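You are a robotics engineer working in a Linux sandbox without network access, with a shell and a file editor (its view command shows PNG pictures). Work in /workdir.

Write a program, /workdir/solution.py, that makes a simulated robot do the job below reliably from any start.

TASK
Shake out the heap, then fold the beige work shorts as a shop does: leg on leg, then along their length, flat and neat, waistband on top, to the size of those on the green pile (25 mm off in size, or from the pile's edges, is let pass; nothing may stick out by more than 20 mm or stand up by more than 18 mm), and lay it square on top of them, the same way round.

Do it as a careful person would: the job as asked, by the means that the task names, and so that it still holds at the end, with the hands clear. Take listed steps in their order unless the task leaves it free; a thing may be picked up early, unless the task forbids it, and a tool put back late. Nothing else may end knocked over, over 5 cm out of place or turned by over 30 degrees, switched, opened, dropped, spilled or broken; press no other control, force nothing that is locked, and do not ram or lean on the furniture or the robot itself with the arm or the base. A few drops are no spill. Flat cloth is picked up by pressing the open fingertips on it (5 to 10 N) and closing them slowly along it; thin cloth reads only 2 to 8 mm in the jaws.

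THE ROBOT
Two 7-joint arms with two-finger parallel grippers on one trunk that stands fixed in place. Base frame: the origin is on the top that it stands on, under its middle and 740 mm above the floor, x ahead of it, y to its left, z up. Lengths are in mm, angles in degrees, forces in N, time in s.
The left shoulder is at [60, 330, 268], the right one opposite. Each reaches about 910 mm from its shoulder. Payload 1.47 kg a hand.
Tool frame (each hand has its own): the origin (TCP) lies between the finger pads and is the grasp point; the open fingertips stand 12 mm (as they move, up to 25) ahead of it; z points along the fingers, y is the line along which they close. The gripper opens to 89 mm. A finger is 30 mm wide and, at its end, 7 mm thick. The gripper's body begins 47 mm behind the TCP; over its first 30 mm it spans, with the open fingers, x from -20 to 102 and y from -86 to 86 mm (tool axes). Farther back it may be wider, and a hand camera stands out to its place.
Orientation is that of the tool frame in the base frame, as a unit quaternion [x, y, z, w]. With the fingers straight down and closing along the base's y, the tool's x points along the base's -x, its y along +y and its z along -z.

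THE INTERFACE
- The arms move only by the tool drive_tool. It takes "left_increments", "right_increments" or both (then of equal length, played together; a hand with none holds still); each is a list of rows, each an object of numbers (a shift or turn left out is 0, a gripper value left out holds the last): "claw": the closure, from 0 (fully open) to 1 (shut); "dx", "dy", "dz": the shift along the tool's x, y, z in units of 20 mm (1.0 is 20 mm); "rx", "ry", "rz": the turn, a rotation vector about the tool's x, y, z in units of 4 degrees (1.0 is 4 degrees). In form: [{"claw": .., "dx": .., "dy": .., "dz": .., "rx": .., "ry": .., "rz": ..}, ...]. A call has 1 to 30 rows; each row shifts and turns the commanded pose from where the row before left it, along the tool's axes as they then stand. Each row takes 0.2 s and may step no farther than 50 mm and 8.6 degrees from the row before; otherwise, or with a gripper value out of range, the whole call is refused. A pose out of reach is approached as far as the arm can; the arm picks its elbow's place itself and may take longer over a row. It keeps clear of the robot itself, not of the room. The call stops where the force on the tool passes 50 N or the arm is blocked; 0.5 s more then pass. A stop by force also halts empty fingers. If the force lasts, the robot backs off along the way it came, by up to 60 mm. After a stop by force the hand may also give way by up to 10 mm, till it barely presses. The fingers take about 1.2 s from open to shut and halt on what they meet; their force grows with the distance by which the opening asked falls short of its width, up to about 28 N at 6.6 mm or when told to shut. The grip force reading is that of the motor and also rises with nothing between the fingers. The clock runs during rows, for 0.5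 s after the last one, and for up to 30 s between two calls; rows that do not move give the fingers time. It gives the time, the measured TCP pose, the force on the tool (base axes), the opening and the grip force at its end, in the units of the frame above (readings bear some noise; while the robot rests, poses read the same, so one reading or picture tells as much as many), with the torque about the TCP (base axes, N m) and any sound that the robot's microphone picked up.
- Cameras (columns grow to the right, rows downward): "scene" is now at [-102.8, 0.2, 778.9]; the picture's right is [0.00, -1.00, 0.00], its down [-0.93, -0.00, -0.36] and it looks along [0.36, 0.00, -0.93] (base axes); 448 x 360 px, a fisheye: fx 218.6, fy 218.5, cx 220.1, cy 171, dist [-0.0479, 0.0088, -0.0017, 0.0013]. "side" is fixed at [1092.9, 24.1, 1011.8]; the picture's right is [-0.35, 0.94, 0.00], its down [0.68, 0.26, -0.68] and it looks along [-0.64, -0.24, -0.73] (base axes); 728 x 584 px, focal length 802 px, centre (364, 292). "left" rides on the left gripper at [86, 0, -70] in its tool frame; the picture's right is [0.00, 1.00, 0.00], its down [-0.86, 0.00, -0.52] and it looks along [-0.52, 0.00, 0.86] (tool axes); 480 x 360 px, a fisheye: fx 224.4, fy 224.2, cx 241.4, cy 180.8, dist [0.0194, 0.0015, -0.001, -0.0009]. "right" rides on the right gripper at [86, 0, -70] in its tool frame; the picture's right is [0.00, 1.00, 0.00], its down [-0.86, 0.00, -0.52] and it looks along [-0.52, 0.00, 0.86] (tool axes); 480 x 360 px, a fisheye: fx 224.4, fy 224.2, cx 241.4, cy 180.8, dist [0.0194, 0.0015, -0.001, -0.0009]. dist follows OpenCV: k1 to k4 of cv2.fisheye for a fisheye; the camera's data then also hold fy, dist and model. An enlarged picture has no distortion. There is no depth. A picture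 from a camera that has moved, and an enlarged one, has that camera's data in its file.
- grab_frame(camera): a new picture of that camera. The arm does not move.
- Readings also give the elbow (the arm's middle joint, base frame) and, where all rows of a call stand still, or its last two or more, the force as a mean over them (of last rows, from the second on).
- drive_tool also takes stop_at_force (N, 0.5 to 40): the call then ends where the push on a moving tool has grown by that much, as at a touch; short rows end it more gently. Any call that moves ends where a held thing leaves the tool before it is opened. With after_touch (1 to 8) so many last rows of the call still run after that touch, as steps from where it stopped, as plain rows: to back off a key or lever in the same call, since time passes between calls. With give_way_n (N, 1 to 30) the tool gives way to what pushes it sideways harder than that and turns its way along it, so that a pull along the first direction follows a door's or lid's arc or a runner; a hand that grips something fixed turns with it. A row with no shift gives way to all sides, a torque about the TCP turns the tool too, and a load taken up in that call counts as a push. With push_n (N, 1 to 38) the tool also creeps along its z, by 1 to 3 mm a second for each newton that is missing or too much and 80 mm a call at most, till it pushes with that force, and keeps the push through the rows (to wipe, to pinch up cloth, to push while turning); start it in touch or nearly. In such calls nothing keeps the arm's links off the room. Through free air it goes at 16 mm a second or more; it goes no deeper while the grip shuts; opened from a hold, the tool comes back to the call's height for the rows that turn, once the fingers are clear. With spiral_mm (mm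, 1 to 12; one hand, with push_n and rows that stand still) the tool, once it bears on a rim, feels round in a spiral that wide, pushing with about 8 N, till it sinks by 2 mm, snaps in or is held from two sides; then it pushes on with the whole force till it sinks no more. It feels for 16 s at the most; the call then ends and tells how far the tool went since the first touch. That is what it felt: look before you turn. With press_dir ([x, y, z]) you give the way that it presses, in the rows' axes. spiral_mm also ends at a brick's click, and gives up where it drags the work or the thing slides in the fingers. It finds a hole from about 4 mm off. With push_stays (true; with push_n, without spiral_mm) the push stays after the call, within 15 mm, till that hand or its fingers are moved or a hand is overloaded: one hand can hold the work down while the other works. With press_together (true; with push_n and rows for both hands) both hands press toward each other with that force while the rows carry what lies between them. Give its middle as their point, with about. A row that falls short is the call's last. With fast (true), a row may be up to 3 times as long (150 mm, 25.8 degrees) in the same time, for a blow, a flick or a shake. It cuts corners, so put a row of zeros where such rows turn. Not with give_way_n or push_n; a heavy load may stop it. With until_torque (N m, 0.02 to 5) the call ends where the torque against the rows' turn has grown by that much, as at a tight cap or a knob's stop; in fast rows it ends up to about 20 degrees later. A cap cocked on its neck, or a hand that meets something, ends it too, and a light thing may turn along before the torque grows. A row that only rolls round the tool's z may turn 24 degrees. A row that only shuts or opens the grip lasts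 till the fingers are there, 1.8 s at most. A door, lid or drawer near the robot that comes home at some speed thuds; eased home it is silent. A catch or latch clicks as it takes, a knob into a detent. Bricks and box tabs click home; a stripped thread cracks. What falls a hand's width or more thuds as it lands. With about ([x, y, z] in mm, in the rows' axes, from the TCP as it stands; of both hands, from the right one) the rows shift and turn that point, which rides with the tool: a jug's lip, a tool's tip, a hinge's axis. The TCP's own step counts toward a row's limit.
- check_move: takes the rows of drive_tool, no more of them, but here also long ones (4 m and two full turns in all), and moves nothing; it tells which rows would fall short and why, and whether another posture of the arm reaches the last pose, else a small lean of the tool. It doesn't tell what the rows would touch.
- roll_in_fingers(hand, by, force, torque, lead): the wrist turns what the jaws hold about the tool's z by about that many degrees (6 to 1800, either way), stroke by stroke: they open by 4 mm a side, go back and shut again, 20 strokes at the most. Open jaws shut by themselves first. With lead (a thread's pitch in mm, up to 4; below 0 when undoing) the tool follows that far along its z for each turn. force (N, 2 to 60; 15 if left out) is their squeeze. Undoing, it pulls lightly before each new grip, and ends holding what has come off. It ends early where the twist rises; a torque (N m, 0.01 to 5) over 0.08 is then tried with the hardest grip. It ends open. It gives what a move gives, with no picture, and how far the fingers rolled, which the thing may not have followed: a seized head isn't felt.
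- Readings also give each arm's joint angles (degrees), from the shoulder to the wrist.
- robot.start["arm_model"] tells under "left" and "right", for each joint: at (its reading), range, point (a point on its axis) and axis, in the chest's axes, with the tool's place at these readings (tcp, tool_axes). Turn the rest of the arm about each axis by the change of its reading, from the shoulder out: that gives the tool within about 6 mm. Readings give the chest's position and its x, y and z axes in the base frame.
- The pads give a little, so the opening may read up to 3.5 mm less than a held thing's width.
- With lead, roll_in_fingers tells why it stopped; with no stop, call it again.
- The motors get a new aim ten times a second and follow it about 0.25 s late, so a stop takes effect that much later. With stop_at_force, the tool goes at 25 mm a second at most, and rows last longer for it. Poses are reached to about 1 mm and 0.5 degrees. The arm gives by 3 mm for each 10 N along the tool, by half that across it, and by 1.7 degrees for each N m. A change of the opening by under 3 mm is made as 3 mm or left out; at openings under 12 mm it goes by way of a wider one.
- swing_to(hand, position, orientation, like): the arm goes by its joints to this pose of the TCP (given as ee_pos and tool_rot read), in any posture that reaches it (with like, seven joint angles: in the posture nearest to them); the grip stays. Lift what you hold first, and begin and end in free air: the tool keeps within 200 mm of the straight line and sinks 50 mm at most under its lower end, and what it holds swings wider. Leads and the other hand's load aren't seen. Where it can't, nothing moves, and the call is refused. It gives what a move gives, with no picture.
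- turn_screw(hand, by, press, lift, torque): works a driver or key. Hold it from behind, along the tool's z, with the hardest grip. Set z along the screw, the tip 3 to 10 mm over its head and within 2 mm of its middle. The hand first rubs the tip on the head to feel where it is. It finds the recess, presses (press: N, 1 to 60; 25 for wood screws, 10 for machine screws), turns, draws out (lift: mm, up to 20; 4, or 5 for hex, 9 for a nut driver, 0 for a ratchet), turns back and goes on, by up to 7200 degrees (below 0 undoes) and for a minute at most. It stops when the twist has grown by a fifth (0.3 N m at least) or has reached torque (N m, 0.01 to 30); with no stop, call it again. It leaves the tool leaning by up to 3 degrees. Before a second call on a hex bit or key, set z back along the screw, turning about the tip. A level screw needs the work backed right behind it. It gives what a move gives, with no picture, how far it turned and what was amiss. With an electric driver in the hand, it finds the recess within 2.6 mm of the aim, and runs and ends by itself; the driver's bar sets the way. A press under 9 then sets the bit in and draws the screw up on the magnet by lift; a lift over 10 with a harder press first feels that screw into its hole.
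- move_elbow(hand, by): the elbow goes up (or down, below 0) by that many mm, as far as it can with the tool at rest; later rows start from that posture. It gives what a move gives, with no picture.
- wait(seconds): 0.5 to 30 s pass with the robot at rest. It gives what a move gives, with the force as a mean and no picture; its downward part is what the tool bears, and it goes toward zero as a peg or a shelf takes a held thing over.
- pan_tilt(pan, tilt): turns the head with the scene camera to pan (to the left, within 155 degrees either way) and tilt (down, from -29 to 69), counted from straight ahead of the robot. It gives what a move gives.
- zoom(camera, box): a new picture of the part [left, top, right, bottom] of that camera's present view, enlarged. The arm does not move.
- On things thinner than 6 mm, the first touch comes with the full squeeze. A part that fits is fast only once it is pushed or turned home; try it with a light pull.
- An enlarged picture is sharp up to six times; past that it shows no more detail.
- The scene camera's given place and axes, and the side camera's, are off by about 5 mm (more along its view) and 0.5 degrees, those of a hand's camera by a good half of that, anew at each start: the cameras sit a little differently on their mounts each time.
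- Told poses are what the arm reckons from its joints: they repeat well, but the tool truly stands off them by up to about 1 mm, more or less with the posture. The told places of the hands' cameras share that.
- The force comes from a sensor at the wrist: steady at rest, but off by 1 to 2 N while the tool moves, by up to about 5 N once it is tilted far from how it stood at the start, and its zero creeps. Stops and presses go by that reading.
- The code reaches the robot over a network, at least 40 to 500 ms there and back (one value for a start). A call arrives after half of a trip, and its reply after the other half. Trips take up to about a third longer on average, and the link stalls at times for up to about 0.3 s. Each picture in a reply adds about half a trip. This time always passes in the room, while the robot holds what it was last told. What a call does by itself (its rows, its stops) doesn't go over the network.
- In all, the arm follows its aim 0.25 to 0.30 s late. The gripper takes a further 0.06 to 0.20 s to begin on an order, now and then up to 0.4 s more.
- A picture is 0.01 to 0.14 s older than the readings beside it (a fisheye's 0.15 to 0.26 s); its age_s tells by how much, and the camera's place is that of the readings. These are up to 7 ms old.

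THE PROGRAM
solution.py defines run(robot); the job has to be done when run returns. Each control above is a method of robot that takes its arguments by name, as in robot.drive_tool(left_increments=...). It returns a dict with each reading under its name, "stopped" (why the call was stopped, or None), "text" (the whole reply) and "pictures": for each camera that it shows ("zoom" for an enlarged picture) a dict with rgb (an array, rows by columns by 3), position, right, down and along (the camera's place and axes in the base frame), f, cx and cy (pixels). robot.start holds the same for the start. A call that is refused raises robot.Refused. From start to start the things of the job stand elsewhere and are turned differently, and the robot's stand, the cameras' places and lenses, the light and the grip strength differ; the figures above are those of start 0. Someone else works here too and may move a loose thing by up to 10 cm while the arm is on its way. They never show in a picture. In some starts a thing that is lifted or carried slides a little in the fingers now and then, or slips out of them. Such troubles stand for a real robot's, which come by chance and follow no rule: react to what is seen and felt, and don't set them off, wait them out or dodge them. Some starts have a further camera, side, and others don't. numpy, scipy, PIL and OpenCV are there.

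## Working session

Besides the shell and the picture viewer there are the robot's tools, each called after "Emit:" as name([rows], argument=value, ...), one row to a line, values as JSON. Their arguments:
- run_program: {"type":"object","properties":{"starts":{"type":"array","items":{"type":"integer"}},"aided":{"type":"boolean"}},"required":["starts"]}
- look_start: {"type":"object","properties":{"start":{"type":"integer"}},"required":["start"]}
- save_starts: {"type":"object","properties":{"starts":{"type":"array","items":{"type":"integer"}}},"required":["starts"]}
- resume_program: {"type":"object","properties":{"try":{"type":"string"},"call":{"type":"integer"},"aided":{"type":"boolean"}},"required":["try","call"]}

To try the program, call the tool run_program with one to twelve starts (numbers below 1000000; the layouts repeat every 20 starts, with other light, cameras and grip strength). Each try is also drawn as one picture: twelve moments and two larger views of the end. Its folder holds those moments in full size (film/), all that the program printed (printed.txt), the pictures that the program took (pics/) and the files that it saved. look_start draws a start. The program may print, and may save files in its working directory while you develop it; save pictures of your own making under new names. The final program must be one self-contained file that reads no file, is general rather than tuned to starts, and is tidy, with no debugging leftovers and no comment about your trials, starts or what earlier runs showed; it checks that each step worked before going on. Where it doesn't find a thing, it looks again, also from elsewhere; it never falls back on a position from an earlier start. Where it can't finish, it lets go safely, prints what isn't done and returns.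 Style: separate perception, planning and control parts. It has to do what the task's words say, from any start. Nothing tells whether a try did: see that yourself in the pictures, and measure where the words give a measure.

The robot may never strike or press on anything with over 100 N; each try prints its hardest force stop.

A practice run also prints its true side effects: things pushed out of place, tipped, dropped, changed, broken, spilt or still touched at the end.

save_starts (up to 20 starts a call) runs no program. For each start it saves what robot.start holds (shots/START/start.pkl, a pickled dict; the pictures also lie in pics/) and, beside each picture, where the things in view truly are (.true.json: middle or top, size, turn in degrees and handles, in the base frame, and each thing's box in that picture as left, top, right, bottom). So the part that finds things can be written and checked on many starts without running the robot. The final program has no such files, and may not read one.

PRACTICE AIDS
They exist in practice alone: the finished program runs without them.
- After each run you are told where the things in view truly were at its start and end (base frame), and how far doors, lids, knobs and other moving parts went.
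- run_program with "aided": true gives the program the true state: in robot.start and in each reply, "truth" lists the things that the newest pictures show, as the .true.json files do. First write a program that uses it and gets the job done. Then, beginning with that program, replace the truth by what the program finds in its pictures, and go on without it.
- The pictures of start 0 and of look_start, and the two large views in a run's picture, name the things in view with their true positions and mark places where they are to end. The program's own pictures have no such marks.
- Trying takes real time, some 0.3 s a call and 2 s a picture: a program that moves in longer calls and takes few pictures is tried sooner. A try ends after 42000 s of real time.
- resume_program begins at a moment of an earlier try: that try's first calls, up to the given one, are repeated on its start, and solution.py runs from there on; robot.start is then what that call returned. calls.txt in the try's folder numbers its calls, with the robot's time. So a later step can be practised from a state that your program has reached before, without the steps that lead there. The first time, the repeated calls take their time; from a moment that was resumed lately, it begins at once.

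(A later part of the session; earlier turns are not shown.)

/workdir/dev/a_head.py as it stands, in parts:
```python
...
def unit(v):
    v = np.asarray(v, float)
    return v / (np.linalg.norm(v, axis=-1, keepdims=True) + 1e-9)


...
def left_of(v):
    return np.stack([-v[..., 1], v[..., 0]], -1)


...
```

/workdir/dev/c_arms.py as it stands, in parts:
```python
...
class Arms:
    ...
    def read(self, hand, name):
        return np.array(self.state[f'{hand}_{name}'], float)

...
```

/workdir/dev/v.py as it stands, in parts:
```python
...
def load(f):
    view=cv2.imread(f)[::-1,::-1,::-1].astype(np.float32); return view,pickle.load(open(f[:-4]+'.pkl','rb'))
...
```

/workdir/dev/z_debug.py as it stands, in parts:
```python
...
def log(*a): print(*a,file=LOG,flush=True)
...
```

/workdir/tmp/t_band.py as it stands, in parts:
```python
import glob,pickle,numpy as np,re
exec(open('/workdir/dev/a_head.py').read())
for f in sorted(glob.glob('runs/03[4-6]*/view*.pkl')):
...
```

```bash
cd /workdir; cat dev/b_see.py
```

```text
# ---------------------------------------------------------------- perception

WAIST, HIPS, PILE_TOP = 378., 515., 32.
ORIGIN = np.array([40., -500.])
GRID = np.stack(np.meshgrid(np.arange(760.), np.arange(1260.), indexing='ij'), -1) + ORIGIN
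TINTS = {'table': (-.25, .22), 'beige': (.17, -.39), 'green': (-.18, -.3), 'grey': (0, -.02), 'yellow': (.2, -1.5),
         'wood': (.55, -.45)}


def camera_axes(picture):
    return np.array([picture['right'], picture['down'], picture['along']])


def project(picture, xy, z):
    points = np.concatenate([xy, np.full_like(xy[..., :1], z)], -1)
    q = (points - picture['position']) @ camera_axes(picture).T
    if picture.get('model') == 'fisheye':
        radius = np.hypot(q[..., 0], q[..., 1]) + 1e-9
        angle = np.arctan2(radius, q[..., 2])
        scale = angle * np.polyval([*picture['dist'][::-1], 1], angle ** 2) / radius
    else:
        scale = 1 / np.maximum(q[..., 2], 1e-3)
    return np.stack([picture['cx'] + picture['f'] * scale * q[..., 0],
                     picture['cy'] + picture.get('fy', picture['f']) * scale * q[..., 1]], -1)


def plan_view(pictures, z):
    """The pictures laid on the level z, 1 mm a pixel; later ones cover earlier ones. The gripper's body is left out."""
    view = np.zeros((*GRID.shape[:2], 3), np.float32)
    best = np.full(GRID.shape[:2], -1.)
    for i, picture in enumerate(pictures):
        uv = project(picture, GRID, z).astype(np.float32)
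        rows, columns = picture['rgb'].shape[:2] * np.array([.85 if picture.get('model') == 'fisheye' else 1, 1])
        inside = np.minimum(np.minimum(uv[..., 0], columns - 1 - uv[..., 0]), np.minimum(uv[..., 1], rows - 1 - uv[..., 1]))
        rank = np.where(inside > 1, inside + 1000 * (i > 0), -1)
        warped = cv2.remap(picture['rgb'], uv[..., 0], uv[..., 1], cv2.INTER_CUBIC)
        view[rank > best] = warped[rank > best]
        best = np.maximum(best, rank)
    return view


def at(image, xy):
    """The image's values at these places of the table."""
    index = np.moveaxis(np.asarray(xy) - ORIGIN, -1, 0)
    return ndi.map_coordinates(np.asarray(image, np.float32), index, order=1, mode='nearest')


def sort_colours(view):
    """A mask for each tint, after taking out the colour cast by the blue table. Pale is what bright light makes of beige."""
    smooth = cv2.GaussianBlur(view, (0, 0), 1.2)
    tint = np.log((smooth[..., [0, 2]] + 4) / (smooth[..., 1:2] + 4))
    lit = view.max(-1) > 22
    table = lit & (tint[..., 1] - tint[..., 0] > .25)
    if table.sum() > 5000:
        tint -= np.clip(np.median(tint[table], 0) - TINTS['table'], -.15, .15) * .7
    weight = np.array([1.5, 1], np.float32)
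    nearest = np.argmin([np.linalg.norm((tint - np.float32(t)) * weight, axis=-1) for t in TINTS.values()], 0)
    red, green, blue = np.moveaxis(smooth, -1, 0)
    warmth = np.where(red > 220, 16, np.maximum(16, 1.1 * (red - green)))
    pale = (red > 165) & (red > green - 4) & (green > blue + warmth) & (blue > .6 * red)
    return {'pale': pale} | {name: lit & (nearest == i) & (~pale | (name == 'beige')) for i, name in enumerate(TINTS)}


def disc(radius):
    return cv2.getStructuringElement(cv2.MORPH_ELLIPSE, (2 * radius + 1,) * 2)


def solid(mask, radius):
    """The mask without its specks and threads."""
    return cv2.morphologyEx(mask.astype(np.uint8), cv2.MORPH_OPEN, disc(radius))


def around(mask, radius):
    return cv2.dilate(solid(mask, 4), disc(radius)) > 0


def largest(mask, within=True):
    mask = cv2.morphologyEx(solid(mask, 3), cv2.MORPH_CLOSE, disc(2))
    labels, count = ndi.label(mask)
    if count == 0:
        return mask > 0
    sizes = ndi.sum(mask & within, labels, np.arange(1, count + 1))
    return ndi.binary_fill_holes(labels == 1 + np.argmax(sizes))


def far_edge(table):
    """How far ahead the table's top ends."""
    band = (GRID[0, :, 1] > -440) & (GRID[0, :, 1] < 400)
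    share = table[:, band].mean(1)
    return GRID[np.flatnonzero(ndi.minimum_filter1d(share, 5) > .1).max(initial=0), 0, 0] + 3


def outline(mask):
    """The mask's rim in steps of 1 mm, counter-clockwise."""
    rim = max(cv2.findContours(mask.astype(np.uint8), cv2.RETR_EXTERNAL, cv2.CHAIN_APPROX_NONE)[0], key=len)
    rim = ndi.gaussian_filter1d(rim[:, 0, ::-1] + ORIGIN, 2, axis=0, mode='wrap')
    if np.sum(rim[:, 0] * np.roll(rim[:, 1], -1) - rim[:, 1] * np.roll(rim[:, 0], -1)) < 0:
        rim = rim[::-1]
    rim = np.vstack([rim, rim[:1]])
    along = np.r_[0, np.cumsum(np.linalg.norm(np.diff(rim, axis=0), axis=1))]
    return np.stack([np.interp(np.arange(along[-1]), along, rim[:, k]) for k in (0, 1)], -1)


class Spot:
    """A place on the outline, and the way from it into the cloth."""

    def __init__(self, tip, inward):
        self.tip, self.inward = tip, inward


class Corner(Spot):
    def __init__(self, rim, index):
        near, far = ([rim[(index + sense * np.arange(*span)) % len(rim)] for sense in (1, -1)] for span in ((5, 17), (6, 32)))
        self.edges = [unit(arm[-4:].mean(0) - arm[:4].mean(0)) for arm in near]
        self.angle = np.degrees(np.arccos(np.clip(self.edges[0] @ self.edges[1], -1, 1)))
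        inward = unit(unit(far[0].mean(0) - rim[index]) + unit(far[1].mean(0) - rim[index]))
        super().__init__(rim[index] - 2 * inward, inward)
        self.stitches, self.band = 0., left_of(inward)

    def examine(self, picture):
        """Finds out from an enlargement whether the waistband ends here, and on which side it runs."""
        light = np.log(picture['rgb'].mean(-1, dtype=np.float32) + 8)
        strengths = [self.stitching(picture, light, edge, sense) for edge, sense in zip(self.edges, (1, -1))]
        self.stitches = max(strengths)
        self.band = left_of(self.inward) * (-1 if strengths[0] > strengths[1] else 1)

    def hand(self):
        """The hand on whose side this end of the waistband comes to lie without being turned over."""
        return 'right' if self.band @ left_of(self.inward) > 0 else 'left'

    def merit(self):
        """How much this looks like an end of the waistband."""
        return min(self.stitches, 30) - max(0, self.angle - 95)

    def is_sure(self):
        return self.stitches >= 22 and self.angle <= 106

    def stitching(self, picture, light, edge, sense):
        """Over how many mm the waistband's double line of stitches runs beside this edge."""
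        along, across = np.meshgrid(np.arange(-6., 44), np.arange(24., 52, .5), indexing='ij')
        best = 0
        for skew in range(-24, 25, 4):
            way = heading(bearing(edge) + skew)
            uv = project(picture, self.tip + along[..., None] * way + across[..., None] * sense * left_of(way), 5)
            strip = ndi.gaussian_filter(ndi.map_coordinates(light, [uv[..., 1], uv[..., 0]], order=1), (3, 1))
            for half in (4, 5, 6):
                outer, first, middle, second, inner = (strip[:, 12 + k * half:44 + k * half] for k in range(-2, 3))
                depth = np.minimum(np.minimum(outer, middle) - first, np.minimum(inner, middle) - second)
                depth = ndi.maximum_filter1d(depth, 3, axis=1)
                best = max(best, np.clip((depth - .004) / .02, 0, 1).sum(0).max())
        return best


def corners(rim):
    ahead, behind = unit(np.roll(rim, -18, 0) - rim), unit(rim - np.roll(rim, 18, 0))
    bend = np.degrees(np.arctan2(np.sum(left_of(behind) * ahead, 1), np.sum(ahead * behind, 1)))
    peaks = (bend > 35) & (bend == ndi.maximum_filter1d(bend, 41, mode='wrap'))
    return [Corner(rim, i) for i in np.flatnonzero(peaks)]


def box_round(picture, middle, radius):
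    """The box in the picture that holds this much of the table round a place."""
    uv = project(picture, middle + radius * np.array([[1., 1], [1, -1], [-1, 1], [-1, -1]]), 5)
    rows, columns = picture['rgb'].shape[:2]
    low = np.clip(uv.min(0), 0, [columns - 30, rows - 30])
    return np.r_[low, np.clip(uv.max(0), low + 30, [columns, rows])].round().astype(int).tolist()


def tiles(picture, points, size=430):
    """Boxes in the picture whose enlargements cover these places of the table."""
    low, high = points.min(0) - 25, points.max(0) + 25
    cuts = [np.linspace(a, b, 1 + int(np.ceil((b - a) / size))) for a, b in zip(low, high)]
    rows, columns = picture['rgb'].shape[:2]
    for xs in zip(cuts[0], cuts[0][1:]):
        for ys in zip(cuts[1], cuts[1][1:]):
            uv = project(picture, np.array([[x, y] for x in xs for y in ys]), 5)
            box = np.clip([uv.min(0) - 3, uv.max(0) + 3], 0, [columns, rows])
            if (box[1] - box[0]).min() > 20:
                yield box.ravel().round().astype(int).tolist()


def washed_out(view, beige, edge, hands):
    """Where the light turns the cloth white. The arms, which rise outward from their hands, are white too."""
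    white = (view.min(-1) > 215) & (GRID[..., 0] < edge + 20) & (GRID[..., 1] > WALL_Y + 30) & (GRID[..., 0] > 140)
    for tip in hands:
        white &= (GRID - tip) @ unit(tip - [420, -80]) < -30
    return ndi.binary_propagation(white & around(beige, 18), mask=white & around(beige, 150))


class Scene:
    """The shorts, as one look from above shows them at that level, perhaps held by hands or expected near a place."""

    def __init__(self, pictures, level=10, hands=(), near=None):
        self.view = plan_view(pictures, level)
        self.colours = sort_colours(self.view)
        self.edge = far_edge(self.colours['table'])
        beige = self.colours['beige'] | self.colours['pale'] & (GRID[..., 0] < self.edge)
        beige = (beige | washed_out(self.view, beige, self.edge, hands)) & ~around(self.colours['yellow'], 12)
        self.cloth = largest(beige, GRID[..., 0] < self.edge - 10 if near is None else np.linalg.norm(GRID - near, axis=-1) < 90)
        self.points = GRID[self.cloth]
        if len(self.points) < 10000:
            raise Setback('the shorts are not in sight')
        self.rim = outline(self.cloth)
        self.corners = corners(self.rim)

    def corner_at(self, place):
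        return min(self.corners, key=lambda corner: np.linalg.norm(corner.tip - place), default=None)

    def band_side(self, holder):
        """The way across the trailed shorts to the side where the waistband runs, which the holding hand's camera faces."""
        across = left_of(unit(self.points.mean(0) - holder[:2]))
        return across * np.sign(heading(holder[3]) @ across)

    def band_turn(self, holder):
        """Where the waistband that runs from the holding hand ends or turns under: there the outline juts out most."""
        offsets = self.rim - holder[:2]
        beyond = np.maximum(0, np.abs(np.linalg.norm(offsets, axis=1) - 250) - 55)
        return Corner(self.rim, np.argmax(offsets @ self.band_side(holder) - 3 * beyond))

    def thick_spot(self, near):
        """The spot on the outline, near this place, that has plenty of cloth behind it."""
        depth = ndi.distance_transform_edt(self.cloth)
        inner = GRID[depth >= min(45, depth.max())]
        middle = inner[np.argmin(np.linalg.norm(inner - near, axis=1))]
        tip = self.rim[np.argmin(np.linalg.norm(self.rim - middle, axis=1))]
        return Spot(tip, unit(middle - tip))


class Frame:
    """Axes on the table: along the shorts from the waist to the hems, and across them to the left."""

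    def __init__(self, origin, angle):
        self.origin, self.angle = origin, angle
        self.axes = np.array([heading(angle), heading(angle + 90)])

    def local(self, xy):
        return (xy - self.origin) @ self.axes.T

    def place(self, along, across):
        return self.origin + np.array([along, across]) @ self.axes

    def sides(self, rim, stations):
        """How far to the left the outline's right and left edges are, at these distances from the waist."""
        local = self.local(rim)
        cuts = [local[np.abs(local[:, 0] - along) < 2, 1] for along in stations]
        return np.array([(cut.min(), cut.max()) if len(cut) else (0, 0) for cut in cuts]).T

    def extent(self, rim):
        """The outline's near, right, far and left bounds."""
        return np.percentile(self.local(rim), [1, 99], axis=0).ravel()

    def edge_spot(self, rim, along, side):
        """The place on the outline's left (1) or right (-1) edge, so far from the waist."""
        before, here, after = self.sides(rim, (along - 15, along, along + 15))[int(side > 0)]
        edge = unit(self.place(along + 15, after) - self.place(along - 15, before))
        return Spot(self.place(along, here), -side * left_of(edge))


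def square_to_right_edge(rim):
    """The frame of folded shorts: at their near end, on their straight right edge."""
    counts = []
    for angle in np.arange(-30, 30.1, .5):
        across = rim @ heading(angle + 90)
        counts.append((np.clip(1 - (across - np.percentile(across, 3)) / 6, 0, 1).sum(), angle))
    angle = max(counts)[1]
    local = Frame(np.zeros(2), angle).local(rim)
    right = np.percentile(local[:, 1], 8)
    near = np.percentile(local[(local[:, 1] > right + 25) & (local[:, 1] < right + 150), 0], 20)
    return Frame(Frame(np.zeros(2), angle).place(near, right), angle)


class Pile:
    def __init__(self, pictures):
        self.view = plan_view(pictures, PILE_TOP)
        green = largest(sort_colours(self.view)['green'])
        if green.sum() < 30000:
            raise Setback('the green pile is not in sight')
        self.points, self.rim = GRID[green], outline(green)
        self.frame = square_to_right_edge(self.rim)
        self.extent = self.frame.extent(self.rim)

    def beyond(self, xy):
        """How far these places are outside the pile's bounds."""
        local = self.frame.local(xy)
        return np.maximum(self.extent[:2] - local, local - self.extent[2:]).max(-1)


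class Packet(Scene):
    """The folded shorts on the pile."""

    def __init__(self, pile, pictures):
        super().__init__(pictures, PILE_TOP + 15)
        self.extent = pile.frame.extent(self.rim)
        errors = self.extent - pile.extent
        strayed = pile.beyond(GRID[largest(self.colours['green'])]).max(initial=0)
        self.misfit = max(*np.abs(errors), *np.abs(errors[2:] - errors[:2]), strayed)
        self.errors = np.r_[errors, strayed]  # debug


def mirror_frame(scene, left, right):
    """The frame on the middle of the waist about which the outline is most alike, and how far its halves differ."""
    rim = scene.rim[scene.rim[:, 0] < scene.edge - 15][::3]
    distance = ndi.distance_transform_edt(scene.cloth) + ndi.distance_transform_edt(~scene.cloth)
    options = []
    for turn in np.arange(-6, 6.1, .5):
        angle = bearing(left - right) - 90 + turn
        for shift in range(-12, 13, 2):
            frame = Frame((left + right) / 2 + shift * heading(angle + 90), angle)
            mirrored = frame.origin + (frame.local(rim) * [1, -1]) @ frame.axes
            misses = at(distance, mirrored) * (mirrored[:, 0] < scene.edge - 15)
            options.append((misses.mean(), np.percentile(misses, 95), frame))
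    _, miss, frame = min(options, key=lambda option: option[0])
    return frame, miss


class Lay:
    """The shorts as they lie after being drawn onto the table by the waistband, whose ends were let go at these places."""

    def __init__(self, scene, ends):
        self.scene = scene
        self.corners = {hand: scene.corner_at(ends[hand]) for hand in HANDS}
        left, right = (self.corners[hand].tip for hand in HANDS)
        self.waist = np.linalg.norm(left - right)
        self.frame, self.lopsided = mirror_frame(scene, left, right)
        self.hips = np.ptp(self.frame.sides(scene.rim, [250]))
        log('lay', left, right, self.waist, self.frame.origin, self.frame.angle, self.lopsided, self.hips)

    def is_wide(self):
        return WAIST - 45 < self.waist < WAIST + 25 and self.hips > HIPS - 20

    def is_flat(self):
        return self.is_wide() and self.lopsided < 14

    def halving_error(self, halved):
        """How far the outline of the halved shorts is from that of this lay's left half."""
        length = min(440, self.frame.local(np.array([self.scene.edge - 25, self.frame.origin[1] + 140]))[0])
        stations = np.arange(40, length, 20)
        right, left = self.frame.sides(halved.rim, stations)
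        wanted = self.frame.sides(self.scene.rim, stations)[1]
        near = self.frame.extent(halved.rim)[0]
        log('half right', right.round(), 'left', (left - wanted).round(), 'near', near)
        return max(np.abs(left - wanted).max(), -right.min(), np.abs(right[stations < 240]).max(), -near)
```

```bash
cd /workdir; cat dev/c_arms.py; cat dev/x_flip.py; cat dev/mock.py; cat tmp/k7.py
```

```text
# ---------------------------------------------------------------- control

SWING_Z = 150.


class Arms:
    def __init__(self, robot):
        self.robot, self.state = robot, robot.start
        self.chains = {hand: Chain(hand, robot.start) for hand in HANDS}
        self.holding, self.stretched = set(), set()

    def read(self, hand, name):
        return np.array(self.state[f'{hand}_{name}'], float)

    def pose(self, hand, yaw_near=None):
        if yaw_near is None:
            yaw_near = self.chains[hand].yaw_guess(self.read(hand, 'joint angles'))
        return pose_of(self.read(hand, 'ee_pos'), self.read(hand, 'tool_rot'), yaw_near)

    def tip(self, hand):
        now = self.pose(hand)
        return now[:2] + overhang(now[4:])

    def span(self):
        return np.linalg.norm(self.tip('left') - self.tip('right'))

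    def call(self, name, **arguments):
        try:
            self.state = getattr(self.robot, name)(**arguments)
        except self.robot.Refused as refusal:
            raise Refusal(f'{name} was refused: {refusal}')
        return self.state['stopped']

    def check_hold(self):
        empty = {hand for hand in self.holding if self.read(hand, 'width') < .6}
        if empty:
            self.holding -= empty
            raise Setback(f'the {min(empty)} hand has lost the shorts')

    def rows(self, hand, path):
        place, turn, rows = self.read(hand, 'ee_pos'), Rot.from_quat(self.read(hand, 'tool_rot')), []
        for target in path:
            shift = turn.inv().apply(target[:3] - place) / 20
            spin = (turn.inv() * rotation(target)).as_rotvec(degrees=True) / 4
            rows.append(dict(zip(('dx', 'dy', 'dz', 'rx', 'ry', 'rz'), map(float, (*shift, *spin)))))
            place, turn = target[:3], rotation(target)
        return rows

    def move(self, goals, step=45., room=2., **options):
        """Straight legs through each hand's waypoints, played together. True if a touch that was asked for ended it."""
        paths = sample({hand: np.vstack([self.pose(hand), ways]) for hand, ways in goals.items()}, step, 8)
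        while any(paths.values()):
            for hand, path in paths.items():
                self.make_room(hand, path, room)
            count = 30 if options else min(self.foreseeable(hand, path) for hand, path in paths.items())
            parts, paths = ({hand: path[part] for hand, path in paths.items()} for part in (np.s_[:count], np.s_[count:]))
            rows = {f'{hand}_increments': self.rows(hand, part) for hand, part in parts.items()}
            stopped = self.call('drive_tool', **rows, **options)
            self.check_hold()
            if stopped and 'stop_at_force' in options and 'as was asked' in stopped:
                return True
            if stopped:
                raise Setback(stopped)
            for hand, part in parts.items():
                if np.linalg.norm(part[-1][:3] - self.read(hand, 'ee_pos')) > 15:
                    raise Setback(f'the {hand} arm fell short')
        return False

    def foreseeable(self, hand, path):
        """How many steps to go at once: few near the shoulder's dead point, where the elbow may stray toward the wall."""
        postures, _ = self.chains[hand].follow(self.read(hand, 'joint angles'), path[:26])
        return next((i + 4 for i, q in enumerate(postures) if hand == 'right' and off_dead_point(q) < .33), 30)

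    def make_room(self, hand, path, wanted):
        """Takes another posture first, if high enough for that, where the present one lacks room along this path."""
        chain, joints = self.chains[hand], self.read(hand, 'joint angles')
        room = chain.follow(joints, sample({hand: np.array([self.pose(hand), *path])}, 45, 10)[hand])[1]
        if room < min(wanted, chain.room(joints) - 5):
            ways = [self.pose(hand), *path]
            better = self.foresee(hand, ways)[1]
            log('make_room', hand, room, better)
            if better > max(room + 10, -10) and ways[0][2] > SWING_Z:
                with suppress(Refusal):
                    return self.swing(hand, ways)
            if room < -10:
                raise Setback(f'the {hand} arm has no room for its move')

    def foresee(self, hand, ways, others_joints=None):
        """The posture to begin these waypoints in and the least room along them, with the other arm at rest."""
        if others_joints is None:
            others_joints = self.read(other(hand), 'joint angles')
        body = self.chains[other(hand)].body(others_joints)
        return self.chains[hand].best_posture(ways, self.read(hand, 'joint angles'), hand in self.stretched, body)

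    def swing(self, hand, ways, joints=None):
        if joints is None:
            joints, _ = self.foresee(hand, ways)
        stopped = self.call('swing_to', hand=hand, position=ways[0][:3].tolist(),
                            orientation=rotation(ways[0]).as_quat().tolist(), like=joints.tolist())
        if stopped:
            raise Setback(stopped)
        self.check_hold()

    def begin(self, hand, ways, joints=None):
        """Goes through free air to the first waypoint, in the posture that suits all of them."""
        self.rise([hand])
        try:
            self.swing(hand, ways, joints)
        except Refusal:
            log('refused', hand, ways[0])
            middle = (self.pose(hand) + ways[0]) / 2
            out = middle[:2] - BASE[hand]
            self.swing(hand, [reach(hand, BASE[hand] + unit(out) * max(np.linalg.norm(out), 430), 380, middle[3])])
            try:
                self.swing(hand, ways, joints)
            except Refusal:
                self.move({hand: ways[:1]}, room=15)

    def begin_both(self, ways):
        postures = best_pair(self.chains, ways, self.stretched)
        for hand in HANDS[::-1]:
            self.begin(hand, ways[hand], postures[hand])

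    def jaws(self, openings):
        self.call('drive_tool', **{f'{hand}_increments': [{'claw': float(1 - mm / 89)}] for hand, mm in openings.items()})

    def pinch(self, grips, force=7):
        """Presses the open fingertips on the cloth and closes them along it."""
        self.jaws({grip.hand: grip.bite.opening for grip in grips})
        self.move({grip.hand: grip.approach()[1:] for grip in grips})
        rows = {}
        for grip in grips:
            opening, sweep = grip.bite.opening, grip.bite.sweep
            shift = sweep * np.sign(grip.spot.inward @ heading(grip.yaw - 90)) / 160
            closing = [{'claw': float(1 - mm / 89), 'dy': float(shift)} for mm in np.linspace(opening, 12, 9)[1:]]
            rows[f'{grip.hand}_increments'] = [{'claw': 1 - opening / 89}] * 4 + closing + [{'claw': 1.}]
        self.call('drive_tool', push_n=force, **rows)
        self.move({grip.hand: [self.pose(grip.hand) + [0, 0, 8, 0, 0, 0]] for grip in grips})
        hands = [grip.hand for grip in grips]
        self.tighten(hands)
        self.holding |= {hand for hand in hands if self.read(hand, 'width') > 1}

    def tighten(self, hands):
        """Jaws that have halted before their full squeeze are eased and shut again."""
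        for _ in range(3):
            weak = [hand for hand in hands if self.read(hand, 'grasp_force') < 14]
            if not weak:
                return
            self.jaws({hand: self.read(hand, 'width') + 3 for hand in weak})
            self.jaws({hand: 0 for hand in weak})

    def release(self, hands, opening=40):
        """Opens the jaws and draws the fingers back out of the cloth."""
        self.holding -= set(hands)
        self.jaws({hand: opening for hand in hands})
        if low := self.below(hands, SWING_Z):
            self.move({hand: [p - np.r_[rotation(p).apply([0, 0, 70]), 0, 0, 0]] for hand, p in low.items()}, 20, -np.inf)

    def rise(self, hands, z=SWING_Z):
        if low := self.below(hands, z - 10):
            self.move({hand: [reach(hand, p[:2], z, p[3])] for hand, p in low.items()}, room=-np.inf)

    def below(self, hands, z):
        return {hand: self.pose(hand) for hand in hands if self.pose(hand)[2] < z}
PLAN={}; OFF=[0]
SEQ=[[0,180,0,180,90,270],[180,90,0,270,180,135],[90,270,180,0,45,225],[270,180,135,225,0,90]]
def vary():
    PLAN.update({80:{'swap':'left'},84:{'swap':'right'},85:{'swap':'left'},86:{'swap':'right'},
      **{s:{'keep':'right','seq':q} for s,q in zip((87,88,90,93),SEQ)},**{s:{'keep':'left','seq':q} for s,q in zip((94,96,100,104),SEQ)}}.get(START,{}))
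    BUDGET[0]=290
    log('VARY',PLAN)
_tp=trail_path
def trail_path(hand,start,edge,pile):
    ways=_tp(hand,start,edge,pile)
    if not OFF[0]: return ways
    far, left = min(edge - 120, 520), pile.frame.origin[1]
    first, last = np.array({'left': ((far, -270), (290, min(left - 60, 210))), 'right': ((far, left - 100), (380, -345))}[hand])
    high = np.array([420, -80])
    yaw = near_angle(bearing(last - first) + 90 * SIDE[hand], natural_yaw(hand, high))+OFF[0]*SIDE[hand]
    return [ways[0],reach(hand, high, 720, yaw, (25, -25 * SIDE[hand])), reach(hand, first, 700, yaw),
            *[reach(hand, first + share * (last - first), z, yaw) for share, z in ((.3, 500), (.65, 260), (1, 45))]]
def trouble(job,stage,hand=None,ways=None):
    if stage=='hang':
        log('HANG',hand,OFF[0],job.arms.pose(hand)); peek(job,[60,0,400,260])
        if 'side' in job.robot.start['pictures']: job.robot.grab_frame(camera='side')
    if stage=='spread' and 'keep' in PLAN and job.arms.span()>310:
        h=PLAN['keep']; job.let_go([other(h)]); job.anchor=h
        for off in PLAN['seq']:
            OFF[0]=off; log('OFFSET',off)
            try: job.trail(h); job.survey()
            except Setback as e:
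                log('SETBACK',e)
                if h not in job.arms.holding: raise Out()
        raise Out()
_shake=Job.shake_out
def shake_out(job):
    lay=_shake(job)
    if not lay: return
    log('FLAT t=%.0f'%job.arms.state['clock'])
    h=PLAN.get('swap','left'); c=lay.corners[other(h)]
    try:
        for _ in range(4):
            log('SWAP',h,c.tip)
            job.take_and_trail(Grip(h,c,NIP,bearing(c.band)),True); sc=job.survey()
            tip=job.arms.tip(h); yaw=job.arms.pose(h)[3]; job.let_go([h]); h=other(h)
            sc=job.survey(); c=sc.corner_at(tip); c.band=heading(yaw)
    except Setback as e: log('SETBACK',e)
    raise Out()
Job.shake_out=shake_out
import sys,pickle,copy,types
src=''.join(open('/workdir/dev/'+f).read() for f in ('a_head.py','b_see.py','c_arms.py','d_job.py')); exec(src)
np.set_printoptions(precision=0,suppress=True,linewidth=220)
S=pickle.load(open('/workdir/shots/3/start.pkl','rb'))
log=lambda *a:(print("   ",*a) if a[0] in ("make_room","refused","pair_room") else None); brief=note=peek=trouble=lambda *a,**k:None
class Mock:
    class Refused(Exception): pass
    def __init__(s):
        s.ch={h:Chain(h,S) for h in HANDS}; s.q={h:s.ch[h].best_posture([PARK[h]])[0] for h in HANDS}; s.start=dict(S); s.start.update(s.rep()); s.reset()
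    def reset(s): s.worst={h:(999,None) for h in HANDS}; s.miss=(0,None); s.gap=(999,None)
    def rep(s,st=None):
        r=dict(stopped=st,clock=0)
        for h in HANDS:
            t,R,_,_=s.ch[h].forward(s.q[h]); r.update({h+'_ee_pos':t,h+'_tool_rot':Rot.from_matrix(R).as_quat(),h+'_joint angles':s.q[h],h+'_width':4.5,h+'_grasp_force':28,h+'_contact_force':[0,0,0]})
        return r
    def note(s):
        b={h:s.ch[h].body(s.q[h]) for h in HANDS}; T=[s.ch[h].forward(s.q[h])[0].round().tolist() for h in HANDS]
        g=min(cdist(b['left'][0],b['right'][0]).min()-100,cdist(b['left'][1],b['right'][0]).min()-55,cdist(b['left'][0],b['right'][1]).min()-55,cdist(b['left'][1],b['right'][1]).min()-15)
        if g<s.gap[0]: s.gap=(round(g),T)
        for h,t in zip(HANDS,T):
            r=s.ch[h].room(s.q[h])
            if r<s.worst[h][0]: s.worst[h]=(round(r),t,s.q[h].round().astype(int).tolist())
    def swing_to(s,hand,position,orientation,like):
        if hand in s.job.arms.holding: print('    swing holding',hand,np.round(position),(np.array(like)-s.q[hand]).round())
        s.q[hand]=np.array(like); s.note(); return s.rep()
    def wait(s,**k): return s.rep()
    def zoom(s,**k): return s.rep()
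    def grab_frame(s,**k): return s.rep()
    def drive_tool(s,**k):
        cur={h:list(s.ch[h].forward(s.q[h])[:2]) for h in HANDS}; hs=[h for h in HANDS if h+'_increments' in k]
        for i in range(len(k[hs[0]+'_increments'])):
            for h in hs:
                r=k[h+'_increments'][i]; d=np.array([r.get(n,0) for n in ('dx','dy','dz')])*20; w=np.array([r.get(n,0) for n in ('rx','ry','rz')])*4
                f=3 if k.get('fast') else 1; assert np.linalg.norm(d)<=50*f and np.linalg.norm(w)<=8.6*f,(d,w)
                cur[h][0]=cur[h][0]+cur[h][1]@d; cur[h][1]=cur[h][1]@Rot.from_rotvec(w,degrees=True).as_matrix()
                s.q[h],m=s.ch[h].solve(s.q[h],pose_of(cur[h][0],Rot.from_matrix(cur[h][1]).as_quat(),0),12)
                if m>s.miss[0]: s.miss=(round(m),h,cur[h][0].round().tolist())
            s.note()
            if 'stop_at_force' in k and len(hs)==1 and cur['left'][0][1]-cur['right'][0][1]>(345 if cur['left'][0][2]>450 else 200) and cur['left'][0][2]>300: return s.rep('as was asked')
        return s.rep()
    def report(s,tag): print(tag,'L',s.worst['left'] if s.worst['left'][0]<25 else s.worst['left'][0],'R',s.worst['right'] if s.worst['right'][0]<25 else s.worst['right'][0],'gap',s.gap if s.gap[0]<30 else s.gap[0],'miss',s.miss if s.miss[0]>1 else 0); s.reset()
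def fake_scene(poly,E):
    m=np.zeros(GRID.shape[:2],np.uint8); cv2.fillPoly(m,[(np.array(poly)-ORIGIN)[:,::-1].astype(np.int32)],1); m=(m>0)&(GRID[...,0]<E+10)
    return types.SimpleNamespace(cloth=m,rim=outline(m),edge=E)

def corner(tip,inw,band=1):
    c=Corner.__new__(Corner); Spot.__init__(c,np.array(tip,float),heading(inw)); c.band=band*left_of(c.inward); c.stitches=12; c.angle=93; return c
def make(E,po,ang):
    r=Mock(); j=Job(r); r.job=j; j.edge=E; j.confirm=lambda g:None
    F=Frame(np.array(po,float),ang); rim=np.array([F.place(a,b) for a in (0,270) for b in (0,300)])
    j.pile=types.SimpleNamespace(frame=F,points=rim,rim=rim,extent=F.extent(rim)); return r,j
def attempt(r,tag,f):
    try: f()
    except Setback as e: tag+=' SETBACK %s'%e
    r.report(tag)
def goto(j,hand,place): j.park(other(hand)); j.arms.begin(hand,[viewpoint(place)])
exec(open('/workdir/dev/mock.py').read())
L=pickle.load(open('/workdir/tmp/lays.pkl','rb'))
def scn(cs,mean):
    s=Scene.__new__(Scene); s.corners=cs; s.points=np.array([mean],float); return s
for k in map(int,sys.argv[1:]):
    E,po,ang,B,inw=L[k]; print('==',k,L[k])
    for h,start,P,inw,band,span in (('right',corner((330,-150),10),(275,-150),0,-1,215),('left',corner((330,50),-40,-1),(220,-15),10,1,215),('right',corner((330,-150),10),(290,-90),-10,-1,290)):
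        r,j=make(E,po,ang); a=j.arms; j.pile.beyond=lambda xy:100; j.hold=None
        attempt(r,'first '+h,lambda:j.take_one_end(scn([start],[450,-100])))
        goto(j,other(h),LOOKOUTS[0]); A=corner(P,inw,band); A.stitches=30
        def st(d,f,S=[span,345]):
            s=S.pop(0); p=a.pose('left'); p[1]=a.pose('right')[1]+s; a.move({'left':[p]}); return s
        j.stretch=st
        attempt(r,' walk',lambda:j.take_other_end(scn([A],[450,-50]))); print('    ',j.anchor,a.pose(h),a.pose(other(h)))
        goto(j,other(h),LOOKOUTS[0]); A=corner(a.tip(h)+[15,-365*SIDE[h]],45*SIDE[h],band); A.stitches=30
        print('     ease',j.ease(Grip(other(h),A,NIP,bearing(A.tip-a.tip(h)))))
        attempt(r,' spread',lambda:j.take_other_end(scn([A],[480,-50]))); print('    ',j.anchor,j.ends)
```

```bash
cd /workdir; cat tmp/t_far2.py; echo ------; cat tmp/t_sure.py; echo -----; cat tmp/k8.py; ls runs | tail -30; cat dev/e.py
```

```text
import re,glob,pickle,numpy as np,sys
exec(open('/workdir/dev/v.py').read().split("if __name__")[0])
np.set_printoptions(precision=0,suppress=True,linewidth=220)
out=[]
for R in sorted(glob.glob('runs/0[23]*_start*')):
    try: L=open(R+'/log.txt').read().split('\n')
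    except: continue
    last=None; trail=None
    for l in L:
        if l.startswith('t='): last=l
        if l.startswith('trail'): trail=l
        m=re.match(r'VIEW (\d+) survey',l)
        if m and last:
            hs=re.findall(r'([LR])(\[[^\]]*\]) F\[[^\]]*\] w([\d.]+) g(\d+)',last)
            hold=[(h,np.array(eval(p),float)) for h,p,w,g in hs if .6<float(w)<15 and int(g)>10]
            f=R+'/view%02d.png'%int(m.group(1))
            try: i=pickle.load(open(f[:-3]+'pkl','rb'))
            except: continue
            if len(hold)==1 and i and i.get('t') and 'corners' in i: out.append((f,hold[0][0],hold[0][1],trail,i['corners'],np.array(i['t']['own_corners'])[:,:2]))
pickle.dump(out,open('tmp/trails.pkl','wb')); print(len(out))
for f,h,p,tr,cs,own in out:
    d=np.linalg.norm(own-p[:2],axis=1); k=d.argmin()
    if not(k>1 and d[k]<40): continue
    s=''
    for c in cs:
        o=c['tip']-p[:2]; r=np.linalg.norm(o); side=1 if h=='R' else -1
        a=side*near_angle(bearing(c['inward'])-bearing(-o),0)
        e=np.linalg.norm(own-c['tip'],axis=1); lab='hhAB'[e.argmin()] if e.min()<26 else '-'
        if r<460 and a>0: s+=' | %s r%.0f i%.0f w%.0f a%.0f'%(lab,r,a,c['stitches'],c['angle'])
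    print(f[5:-4].replace('start','s').replace('/view',' '),h,'%4.0f'%p[3],s)
------
import glob,pickle,numpy as np,re
rows=[]
for f in sorted(glob.glob('runs/03[3-6]*/view*.pkl')):
    i=pickle.load(open(f,'rb'))
    if not i or i.get('V')!='survey' or not i['t'] or f.endswith('01.pkl') or i['t']['lies_open']>.55: continue
    own=np.array(i['t']['own_corners'],float)
    for c in i['corners']:
        if 'stitches' not in c: continue
        d=np.linalg.norm(own[2:,:2]-c['tip'],axis=1).min(); dh=np.linalg.norm(own[:2,:2]-c['tip'],axis=1).min()
        rows.append((c['stitches'],c['angle'],d,dh,int(f.split('view')[1][:2])))
R=np.array(rows); print(len(R))
for name,m in (('later views',R[:,4]>3),):
  print(name,'true(<26) / near(<70) / all')
  for w0,w1 in ((0,5),(5,10),(10,15),(15,22),(22,30),(30,40),(40,99)):
    print('w%2d-%2d'%(w0,w1),*['%13s'%('%d/%d/%d'%((R[k,2]<26).sum(),(R[k,2]<70).sum(),k.sum())) for a0,a1 in ((0,75),(75,90),(90,100),(100,108),(108,116),(116,125),(125,180)) for k in [m&(R[:,0]>=w0)&(R[:,0]<w1)&(R[:,1]>=a0)&(R[:,1]<a1)]])
print('       ',*['%13s'%s for s in '<75 75-90 90-100 100-108 108-116 116-125 >125'.split()])
-----
exec(open('/workdir/dev/mock.py').read())
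L=pickle.load(open('/workdir/tmp/lays.pkl','rb'))
x=open('/workdir/dev/x_flip.py').read(); OFF=[0]; exec(x[x.index('_tp='):x.index('def trouble')])
E,po,ang,B,inw=L[7]; print(L[7])
for h in HANDS:
    r,j=make(E,po,ang); a=j.arms; j.pile.beyond=lambda xy:100
    g=Grip(h,corner((330,-150),10) if h=='right' else corner((330,50),-40,-1),NIP,90*SIDE[other(h)])
    OFF[0]=0; attempt(r,'first '+h,lambda:j.take_and_trail(g,True))
    for off in (180,90,270,0,135,225,45):
        OFF[0]=off; attempt(r,' %s %d'%(h,off),lambda:j.trail(h)); goto(j,other(h),LOOKOUTS[0]); r.report('    look %s'%a.pose(h))
034_start48
034_start49
034_start51
034_start52
034_start57
034_start58
035_start60
035_start62
035_start64
035_start65
035_start66
035_start67
035_start68
035_start70
035_start71
035_start72
035_start73
035_start79
036_start100
036_start104
036_start80
036_start84
036_start85
036_start86
036_start87
036_start88
036_start90
036_start93
036_start94
036_start96
# e.py tag cols scale run... : views with that tag (last one), cropped round the pile or the lay
import sys; A=sys.argv[1:]; exec(open('/workdir/dev/v.py').read().split("if __name__")[0])
tag,cols,scale=A[0],int(A[1]),float(A[2]); ims=[]
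for R in A[3:]:
    fs=[f for f in sorted(glob.glob(R+'/view*.png')) if pickle.load(open(f[:-3]+'pkl','rb'))['V']==tag.rstrip('1')]
    if not fs: continue
    f=fs[0 if tag[-1]=='1' else -1]; v,i=load(f); im=np.ascontiguousarray(v[::-1,::-1,::-1]).astype(np.uint8)
    for p in scene_of(v).rim[::2]: im[px(p)[::-1]]=(255,0,255)
    if tag.startswith('packet'):
        for p in i['pile'][::5]: cv2.circle(im,px(p),1,(0,0,255),-1)
        x,y=px((i['pile'].min(0)+i['pile'].max(0))/2); im=im[y-180:y+190,x-190:x+190]
    else:
        x,y=px((440,100)); im=im[y-280:y+290,x-210:x+210]
    im=cv2.resize(im,None,fx=scale,fy=scale,interpolation=cv2.INTER_AREA)
    cv2.putText(im,R.split('start')[-1]+(' top %d'%i['t']['top_z'] if i['t'] else ''),(4,14),0,.5,(0,255,255),1); ims.append(im)
sheet(ims,cols)
```

```bash
cd /workdir; cat > tmp/t_far3.py <<'E'
import re,glob,pickle,numpy as np,sys
exec(open('/workdir/dev/a_head.py').read())
out=[]
for R in sorted(glob.glob('runs/03[3-9]*_start*')):
    try: L=open(R+'/log.txt').read().split('\n')
    except: continue
    last=None; nt=0
    for l in L:
        if l.startswith('t='): last=l
        if l.startswith('trail'): nt+=1
        m=re.match(r'VIEW (\d+) survey',l)
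        if m and last:
            hs=re.findall(r'([LR])(\[[^\]]*\]) F\[[^\]]*\] w([\d.]+) g(\d+)',last)
            hold=[(h,np.array(eval(p),float)) for h,p,w,g in hs if .6<float(w)<15 and int(g)>10]
            f=R+'/view%02d.pkl'%int(m.group(1))
            try: i=pickle.load(open(f,'rb'))
            except: continue
            if len(hold)==1 and i and i.get('t') and 'corners' in i: out.append((f,hold[0][0],hold[0][1],nt,i['corners'],np.array(i['t']['own_corners'])[:,:2]))
def merit(c,h,p,first,doubt):
    o=c['tip']-p[:2]; r=np.linalg.norm(o); w=min(c['stitches'],30)
    way=np.array({'R':(100,480),'L':(200,-480)}[h]); ac=left_of(unit(way))*(1 if h=='R' else -1)
    near=o@ac>20
    astray=2*max(0,190-r)+max(0,r-350)/4
    return w/2+min(r-250,60)/10-max(0,c['angle']-108)/3-astray-(0 if first and near else doubt),near,r
for f,h,p,nt,cs,own in out:
    d=np.linalg.norm(own-p[:2],axis=1); k=d.argmin(); true=k>1 and d[k]<45
    first=(h=='R' and p[3]>140) or (h=='L' and 0<p[3]<45)
    s=[]
    for c in cs:
        m,near,r=merit(c,h,p,first,11); e=np.linalg.norm(own-c['tip'],axis=1); lab='hhAB'[e.argmin()] if e.min()<26 else ('n' if e[2:].min()<60 else '-')
        if m>-12 or lab in 'AB': s.append((m,'%s%s m%.0f r%.0f w%.0f a%.0f'%(lab,'N' if near else 'F',m,r,c['stitches'],c['angle'])))
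    print(f[5:-4].replace('start','s').replace('/view',' '),h,'T' if true else 'f',nt,'%4.0f'%p[3],' | '.join(t for m,t in sorted(s,reverse=True)))
E
python3 tmp/t_far3.py | awk '$4=="T"' | cut -c1-170
```

```text
033_s22 03 R T 1  154 AN m15 r274 w26 a101
033_s23 02 R T 1  155 AN m12 r258 w23 a103 | -F m-10 r379 w4 a108
033_s23 03 R T 2    1 nF m-6 r341 w11 a128
033_s23 05 R T 3    1 
033_s23 06 R T 4  154 AN m3 r255 w5 a105 | -F m-4 r346 w1 a88
033_s32 02 R T 1  154 AN m6 r272 w7 a107
033_s33 03 R T 1  154 AN m9 r264 w14 a108
033_s37 07 L T 3    8 -N m-4 r247 w1 a120 | -N m-5 r399 w4 a100
033_s37 08 L T 4 -162 nF m-9 r261 w1 a106
033_s38 07 L T 4    9 -N m3 r366 w1 a107 | -F m-7 r248 w20 a125
033_s38 08 L T 5 -161 -N m-6 r285 w2 a105
033_s39 03 R T 1  154 AN m16 r295 w23 a96
033_s41 03 R T 2  154 
033_s41 04 R T 3    2 AN m10 r336 w34 a102
034_s40 06 L T 3 -154 nN m-2 r302 w10 a111 | -F m-9 r322 w1 a122
034_s40 08 R T 4  154 -N m8 r313 w3 a102
034_s42 03 R T 1  154 AN m15 r264 w27 a105
034_s42 11 L T 3 -161 hF m-4 r357 w5 a96 | BN m-5 r233 w15 a98
034_s42 13 R T 4  154 -F m-11 r379 w3 a101
034_s42 15 R T 5  154 -N m6 r217 w39 a124 | -F m-8 r366 w1 a72
034_s43 03 R T 1  154 AN m9 r225 w23 a107
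034_s43 07 L T 3 -161 nN m3 r261 w26 a82 | -N m-9 r351 w1 a122
034_s43 09 R T 4  154 nN m9 r284 w11 a103 | -N m-5 r379 w2 a124
034_s43 12 R T 5  154 
034_s43 16 L T 8 -160 
034_s44 13 L T 7 -155 AN m2 r233 w41 a108
034_s45 11 R T 6  154 -N m-0 r246 w10 a123
034_s45 13 R T 7  155 -N m7 r244 w22 a120
034_s47 02 R T 1  155 AN m9 r249 w19 a109
034_s47 08 R T 4  154 -N m-1 r241 w1 a100 | -N m-5 r373 w3 a127 | nN m-5 r280 w2 a135
034_s47 10 R T 5  154 -N m0 r367 w3 a117 | -N m-0 r316 w1 a128
034_s47 12 R T 6  154 -N m7 r247 w33 a132 | -F m-1 r332 w20 a126
034_s47 14 R T 7  154 -F m-3 r336 w15 a123
034_s47 16 R T 8  154 -N m-6 r185 w43 a124
034_s47 18 R T 9  154 
034_s48 02 R T 1  154 AN m16 r264 w35 a106
034_s48 06 L T 3 -154 
034_s48 08 L T 4 -154 -N m-5 r215 w34 a124
034_s48 10 L T 5 -154 -N m-8 r222 w31 a134
034_s48 12 L T 6 -154 
034_s48 14 L T 7 -154 -N m-9 r201 w30 a132
034_s48 16 L T 8 -154 -N m-10 r224 w28 a139
034_s48 18 L T 9 -154 -N m-1 r201 w38 a102
034_s48 22 L T 11 -154 
034_s49 03 R T 1  155 AN m6 r312 w1 a107
034_s49 10 L T 4 -161 -F m-4 r333 w4 a112
034_s51 02 R T 1  154 AN m13 r286 w19 a103
034_s51 03 L T 2 -156 -N m2 r233 w29 a107
034_s51 06 L T 4 -156 
034_s51 13 L T 7 -156 -F m-6 r360 w2 a99
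034_s52 03 R T 1  154 
034_s52 11 R T 5  154 nN m6 r320 w2 a112
034_s52 13 R T 6  155 nN m6 r302 w3 a110
034_s57 03 R T 1  155 AN m16 r262 w37 a107
034_s58 03 R T 1  155 AN m5 r241 w14 a110
034_s58 05 L T 2 -161 -F m-2 r345 w13 a119 | -N m-7 r225 w14 a99 | -F m-11 r379 w6 a113
035_s60 02 R T 1  154 AN m3 r267 w2 a106
035_s64 02 R T 1  154 AN m13 r301 w16 a104
035_s64 09 R T 4  154 
035_s65 09 R T 5  154 BN m0 r241 w12 a123
035_s65 10 R T 5  110 BN m4 r288 w35 a120 | -F m-8 r372 w4 a97
035_s66 02 R T 1  154 AN m18 r278 w35 a104
035_s67 02 R T 1  155 AN m11 r277 w17 a95 | -F m-7 r349 w2 a117
035_s70 04 R T 3  155 
035_s71 02 R T 1  154 AN m11 r254 w20 a106
035_s71 04 L T 2 -157 
035_s73 02 R T 1  154 AN m6 r263 w10 a103
035_s79 03 R T 1  154 AN m14 r240 w33 a105
036_s100 02 R T 1  154 AN m14 r368 w25 a99 | -N m-2 r305 w35 a176 | -F m-8 r351 w1 a116
036_s100 03 L T 2  -64 
036_s100 04 L T 3  115 BN m-9 r380 w17 a122
036_s100 05 L T 4   25 nN m12 r289 w40 a130
036_s100 06 L T 5 -155 nF m-5 r302 w2 a105
036_s100 07 L T 6 -109 
036_s100 08 L T 7   70 nN m2 r278 w29 a122
036_s104 02 R T 1  154 AN m6 r307 w1 a105
036_s104 03 L T 2  115 BF m5 r369 w50 a96
036_s80 02 R T 1  154 AN m5 r290 w2 a110
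036_s80 04 L T 2 -154 
036_s80 06 R T 3  154 AN m-17 r304 w1 a177
036_s84 02 R T 1  154 AN m10 r287 w13 a108 | -N m-11 r404 w0 a117
036_s85 02 R T 1  154 AN m17 r283 w27 a106
036_s85 04 L T 2 -155 -N m-8 r369 w4 a91
036_s86 02 R T 1  155 AN m16 r302 w21 a96
036_s87 02 R T 1  154 AN m8 r241 w18 a97
036_s87 03 R T 2  154 nN m-2 r190 w15 a118 | -F m-8 r324 w1 a118
036_s87 04 R T 3  -16 -N m-7 r321 w15 a137 | -F m-11 r380 w3 a109
036_s87 05 R T 4  154 AN m6 r233 w19 a112 | nN m-0 r196 w20 a123 | -F m-3 r303 w10 a115
036_s87 06 R T 5  -16 
036_s87 07 R T 6   73 AN m-4 r273 w12 a111 | -F m-5 r313 w3 a112
036_s87 08 R T 7 -107 
036_s88 02 R T 1  154 AN m12 r273 w19 a104
036_s88 03 R T 2  -16 
036_s88 04 R T 3   75 -N m-9 r368 w0 a102
036_s88 05 R T 4  154 
036_s88 06 R T 5 -105 
036_s88 07 R T 6  -16 
036_s88 08 R T 7   30 
036_s90 02 R T 1  155 AN m6 r295 w2 a108
036_s90 03 R T 2   76 
036_s90 04 R T 3 -104 -F m-9 r191 w26 a123
036_s90 05 R T 4  -14 
036_s90 06 R T 5  154 AN m17 r267 w48 a104
036_s90 07 R T 6  121 AN m-9 r284 w49 a157
036_s90 08 R T 7  -59 -F m-11 r324 w1 a129
036_s93 02 R T 1  155 AN m8 r295 w8 a107
036_s94 02 R T 1  154 AN m13 r284 w20 a105
036_s94 03 L T 2 -156 -F m3 r308 w18 a111 | -N m-11 r319 w0 a127
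036_s94 04 L T 3   24 BN m11 r363 w16 a97 | -N m-4 r380 w4 a122
036_s94 05 L T 4 -156 -F m-0 r229 w25 a108 | -N m-4 r354 w8 a115
036_s94 06 L T 5   24 BN m17 r364 w28 a105
036_s94 07 L T 6  -66 
036_s94 08 L T 7  114 -F m-1 r268 w19 a112
036_s96 02 R T 1  155 AN m3 r273 w3 a110
```

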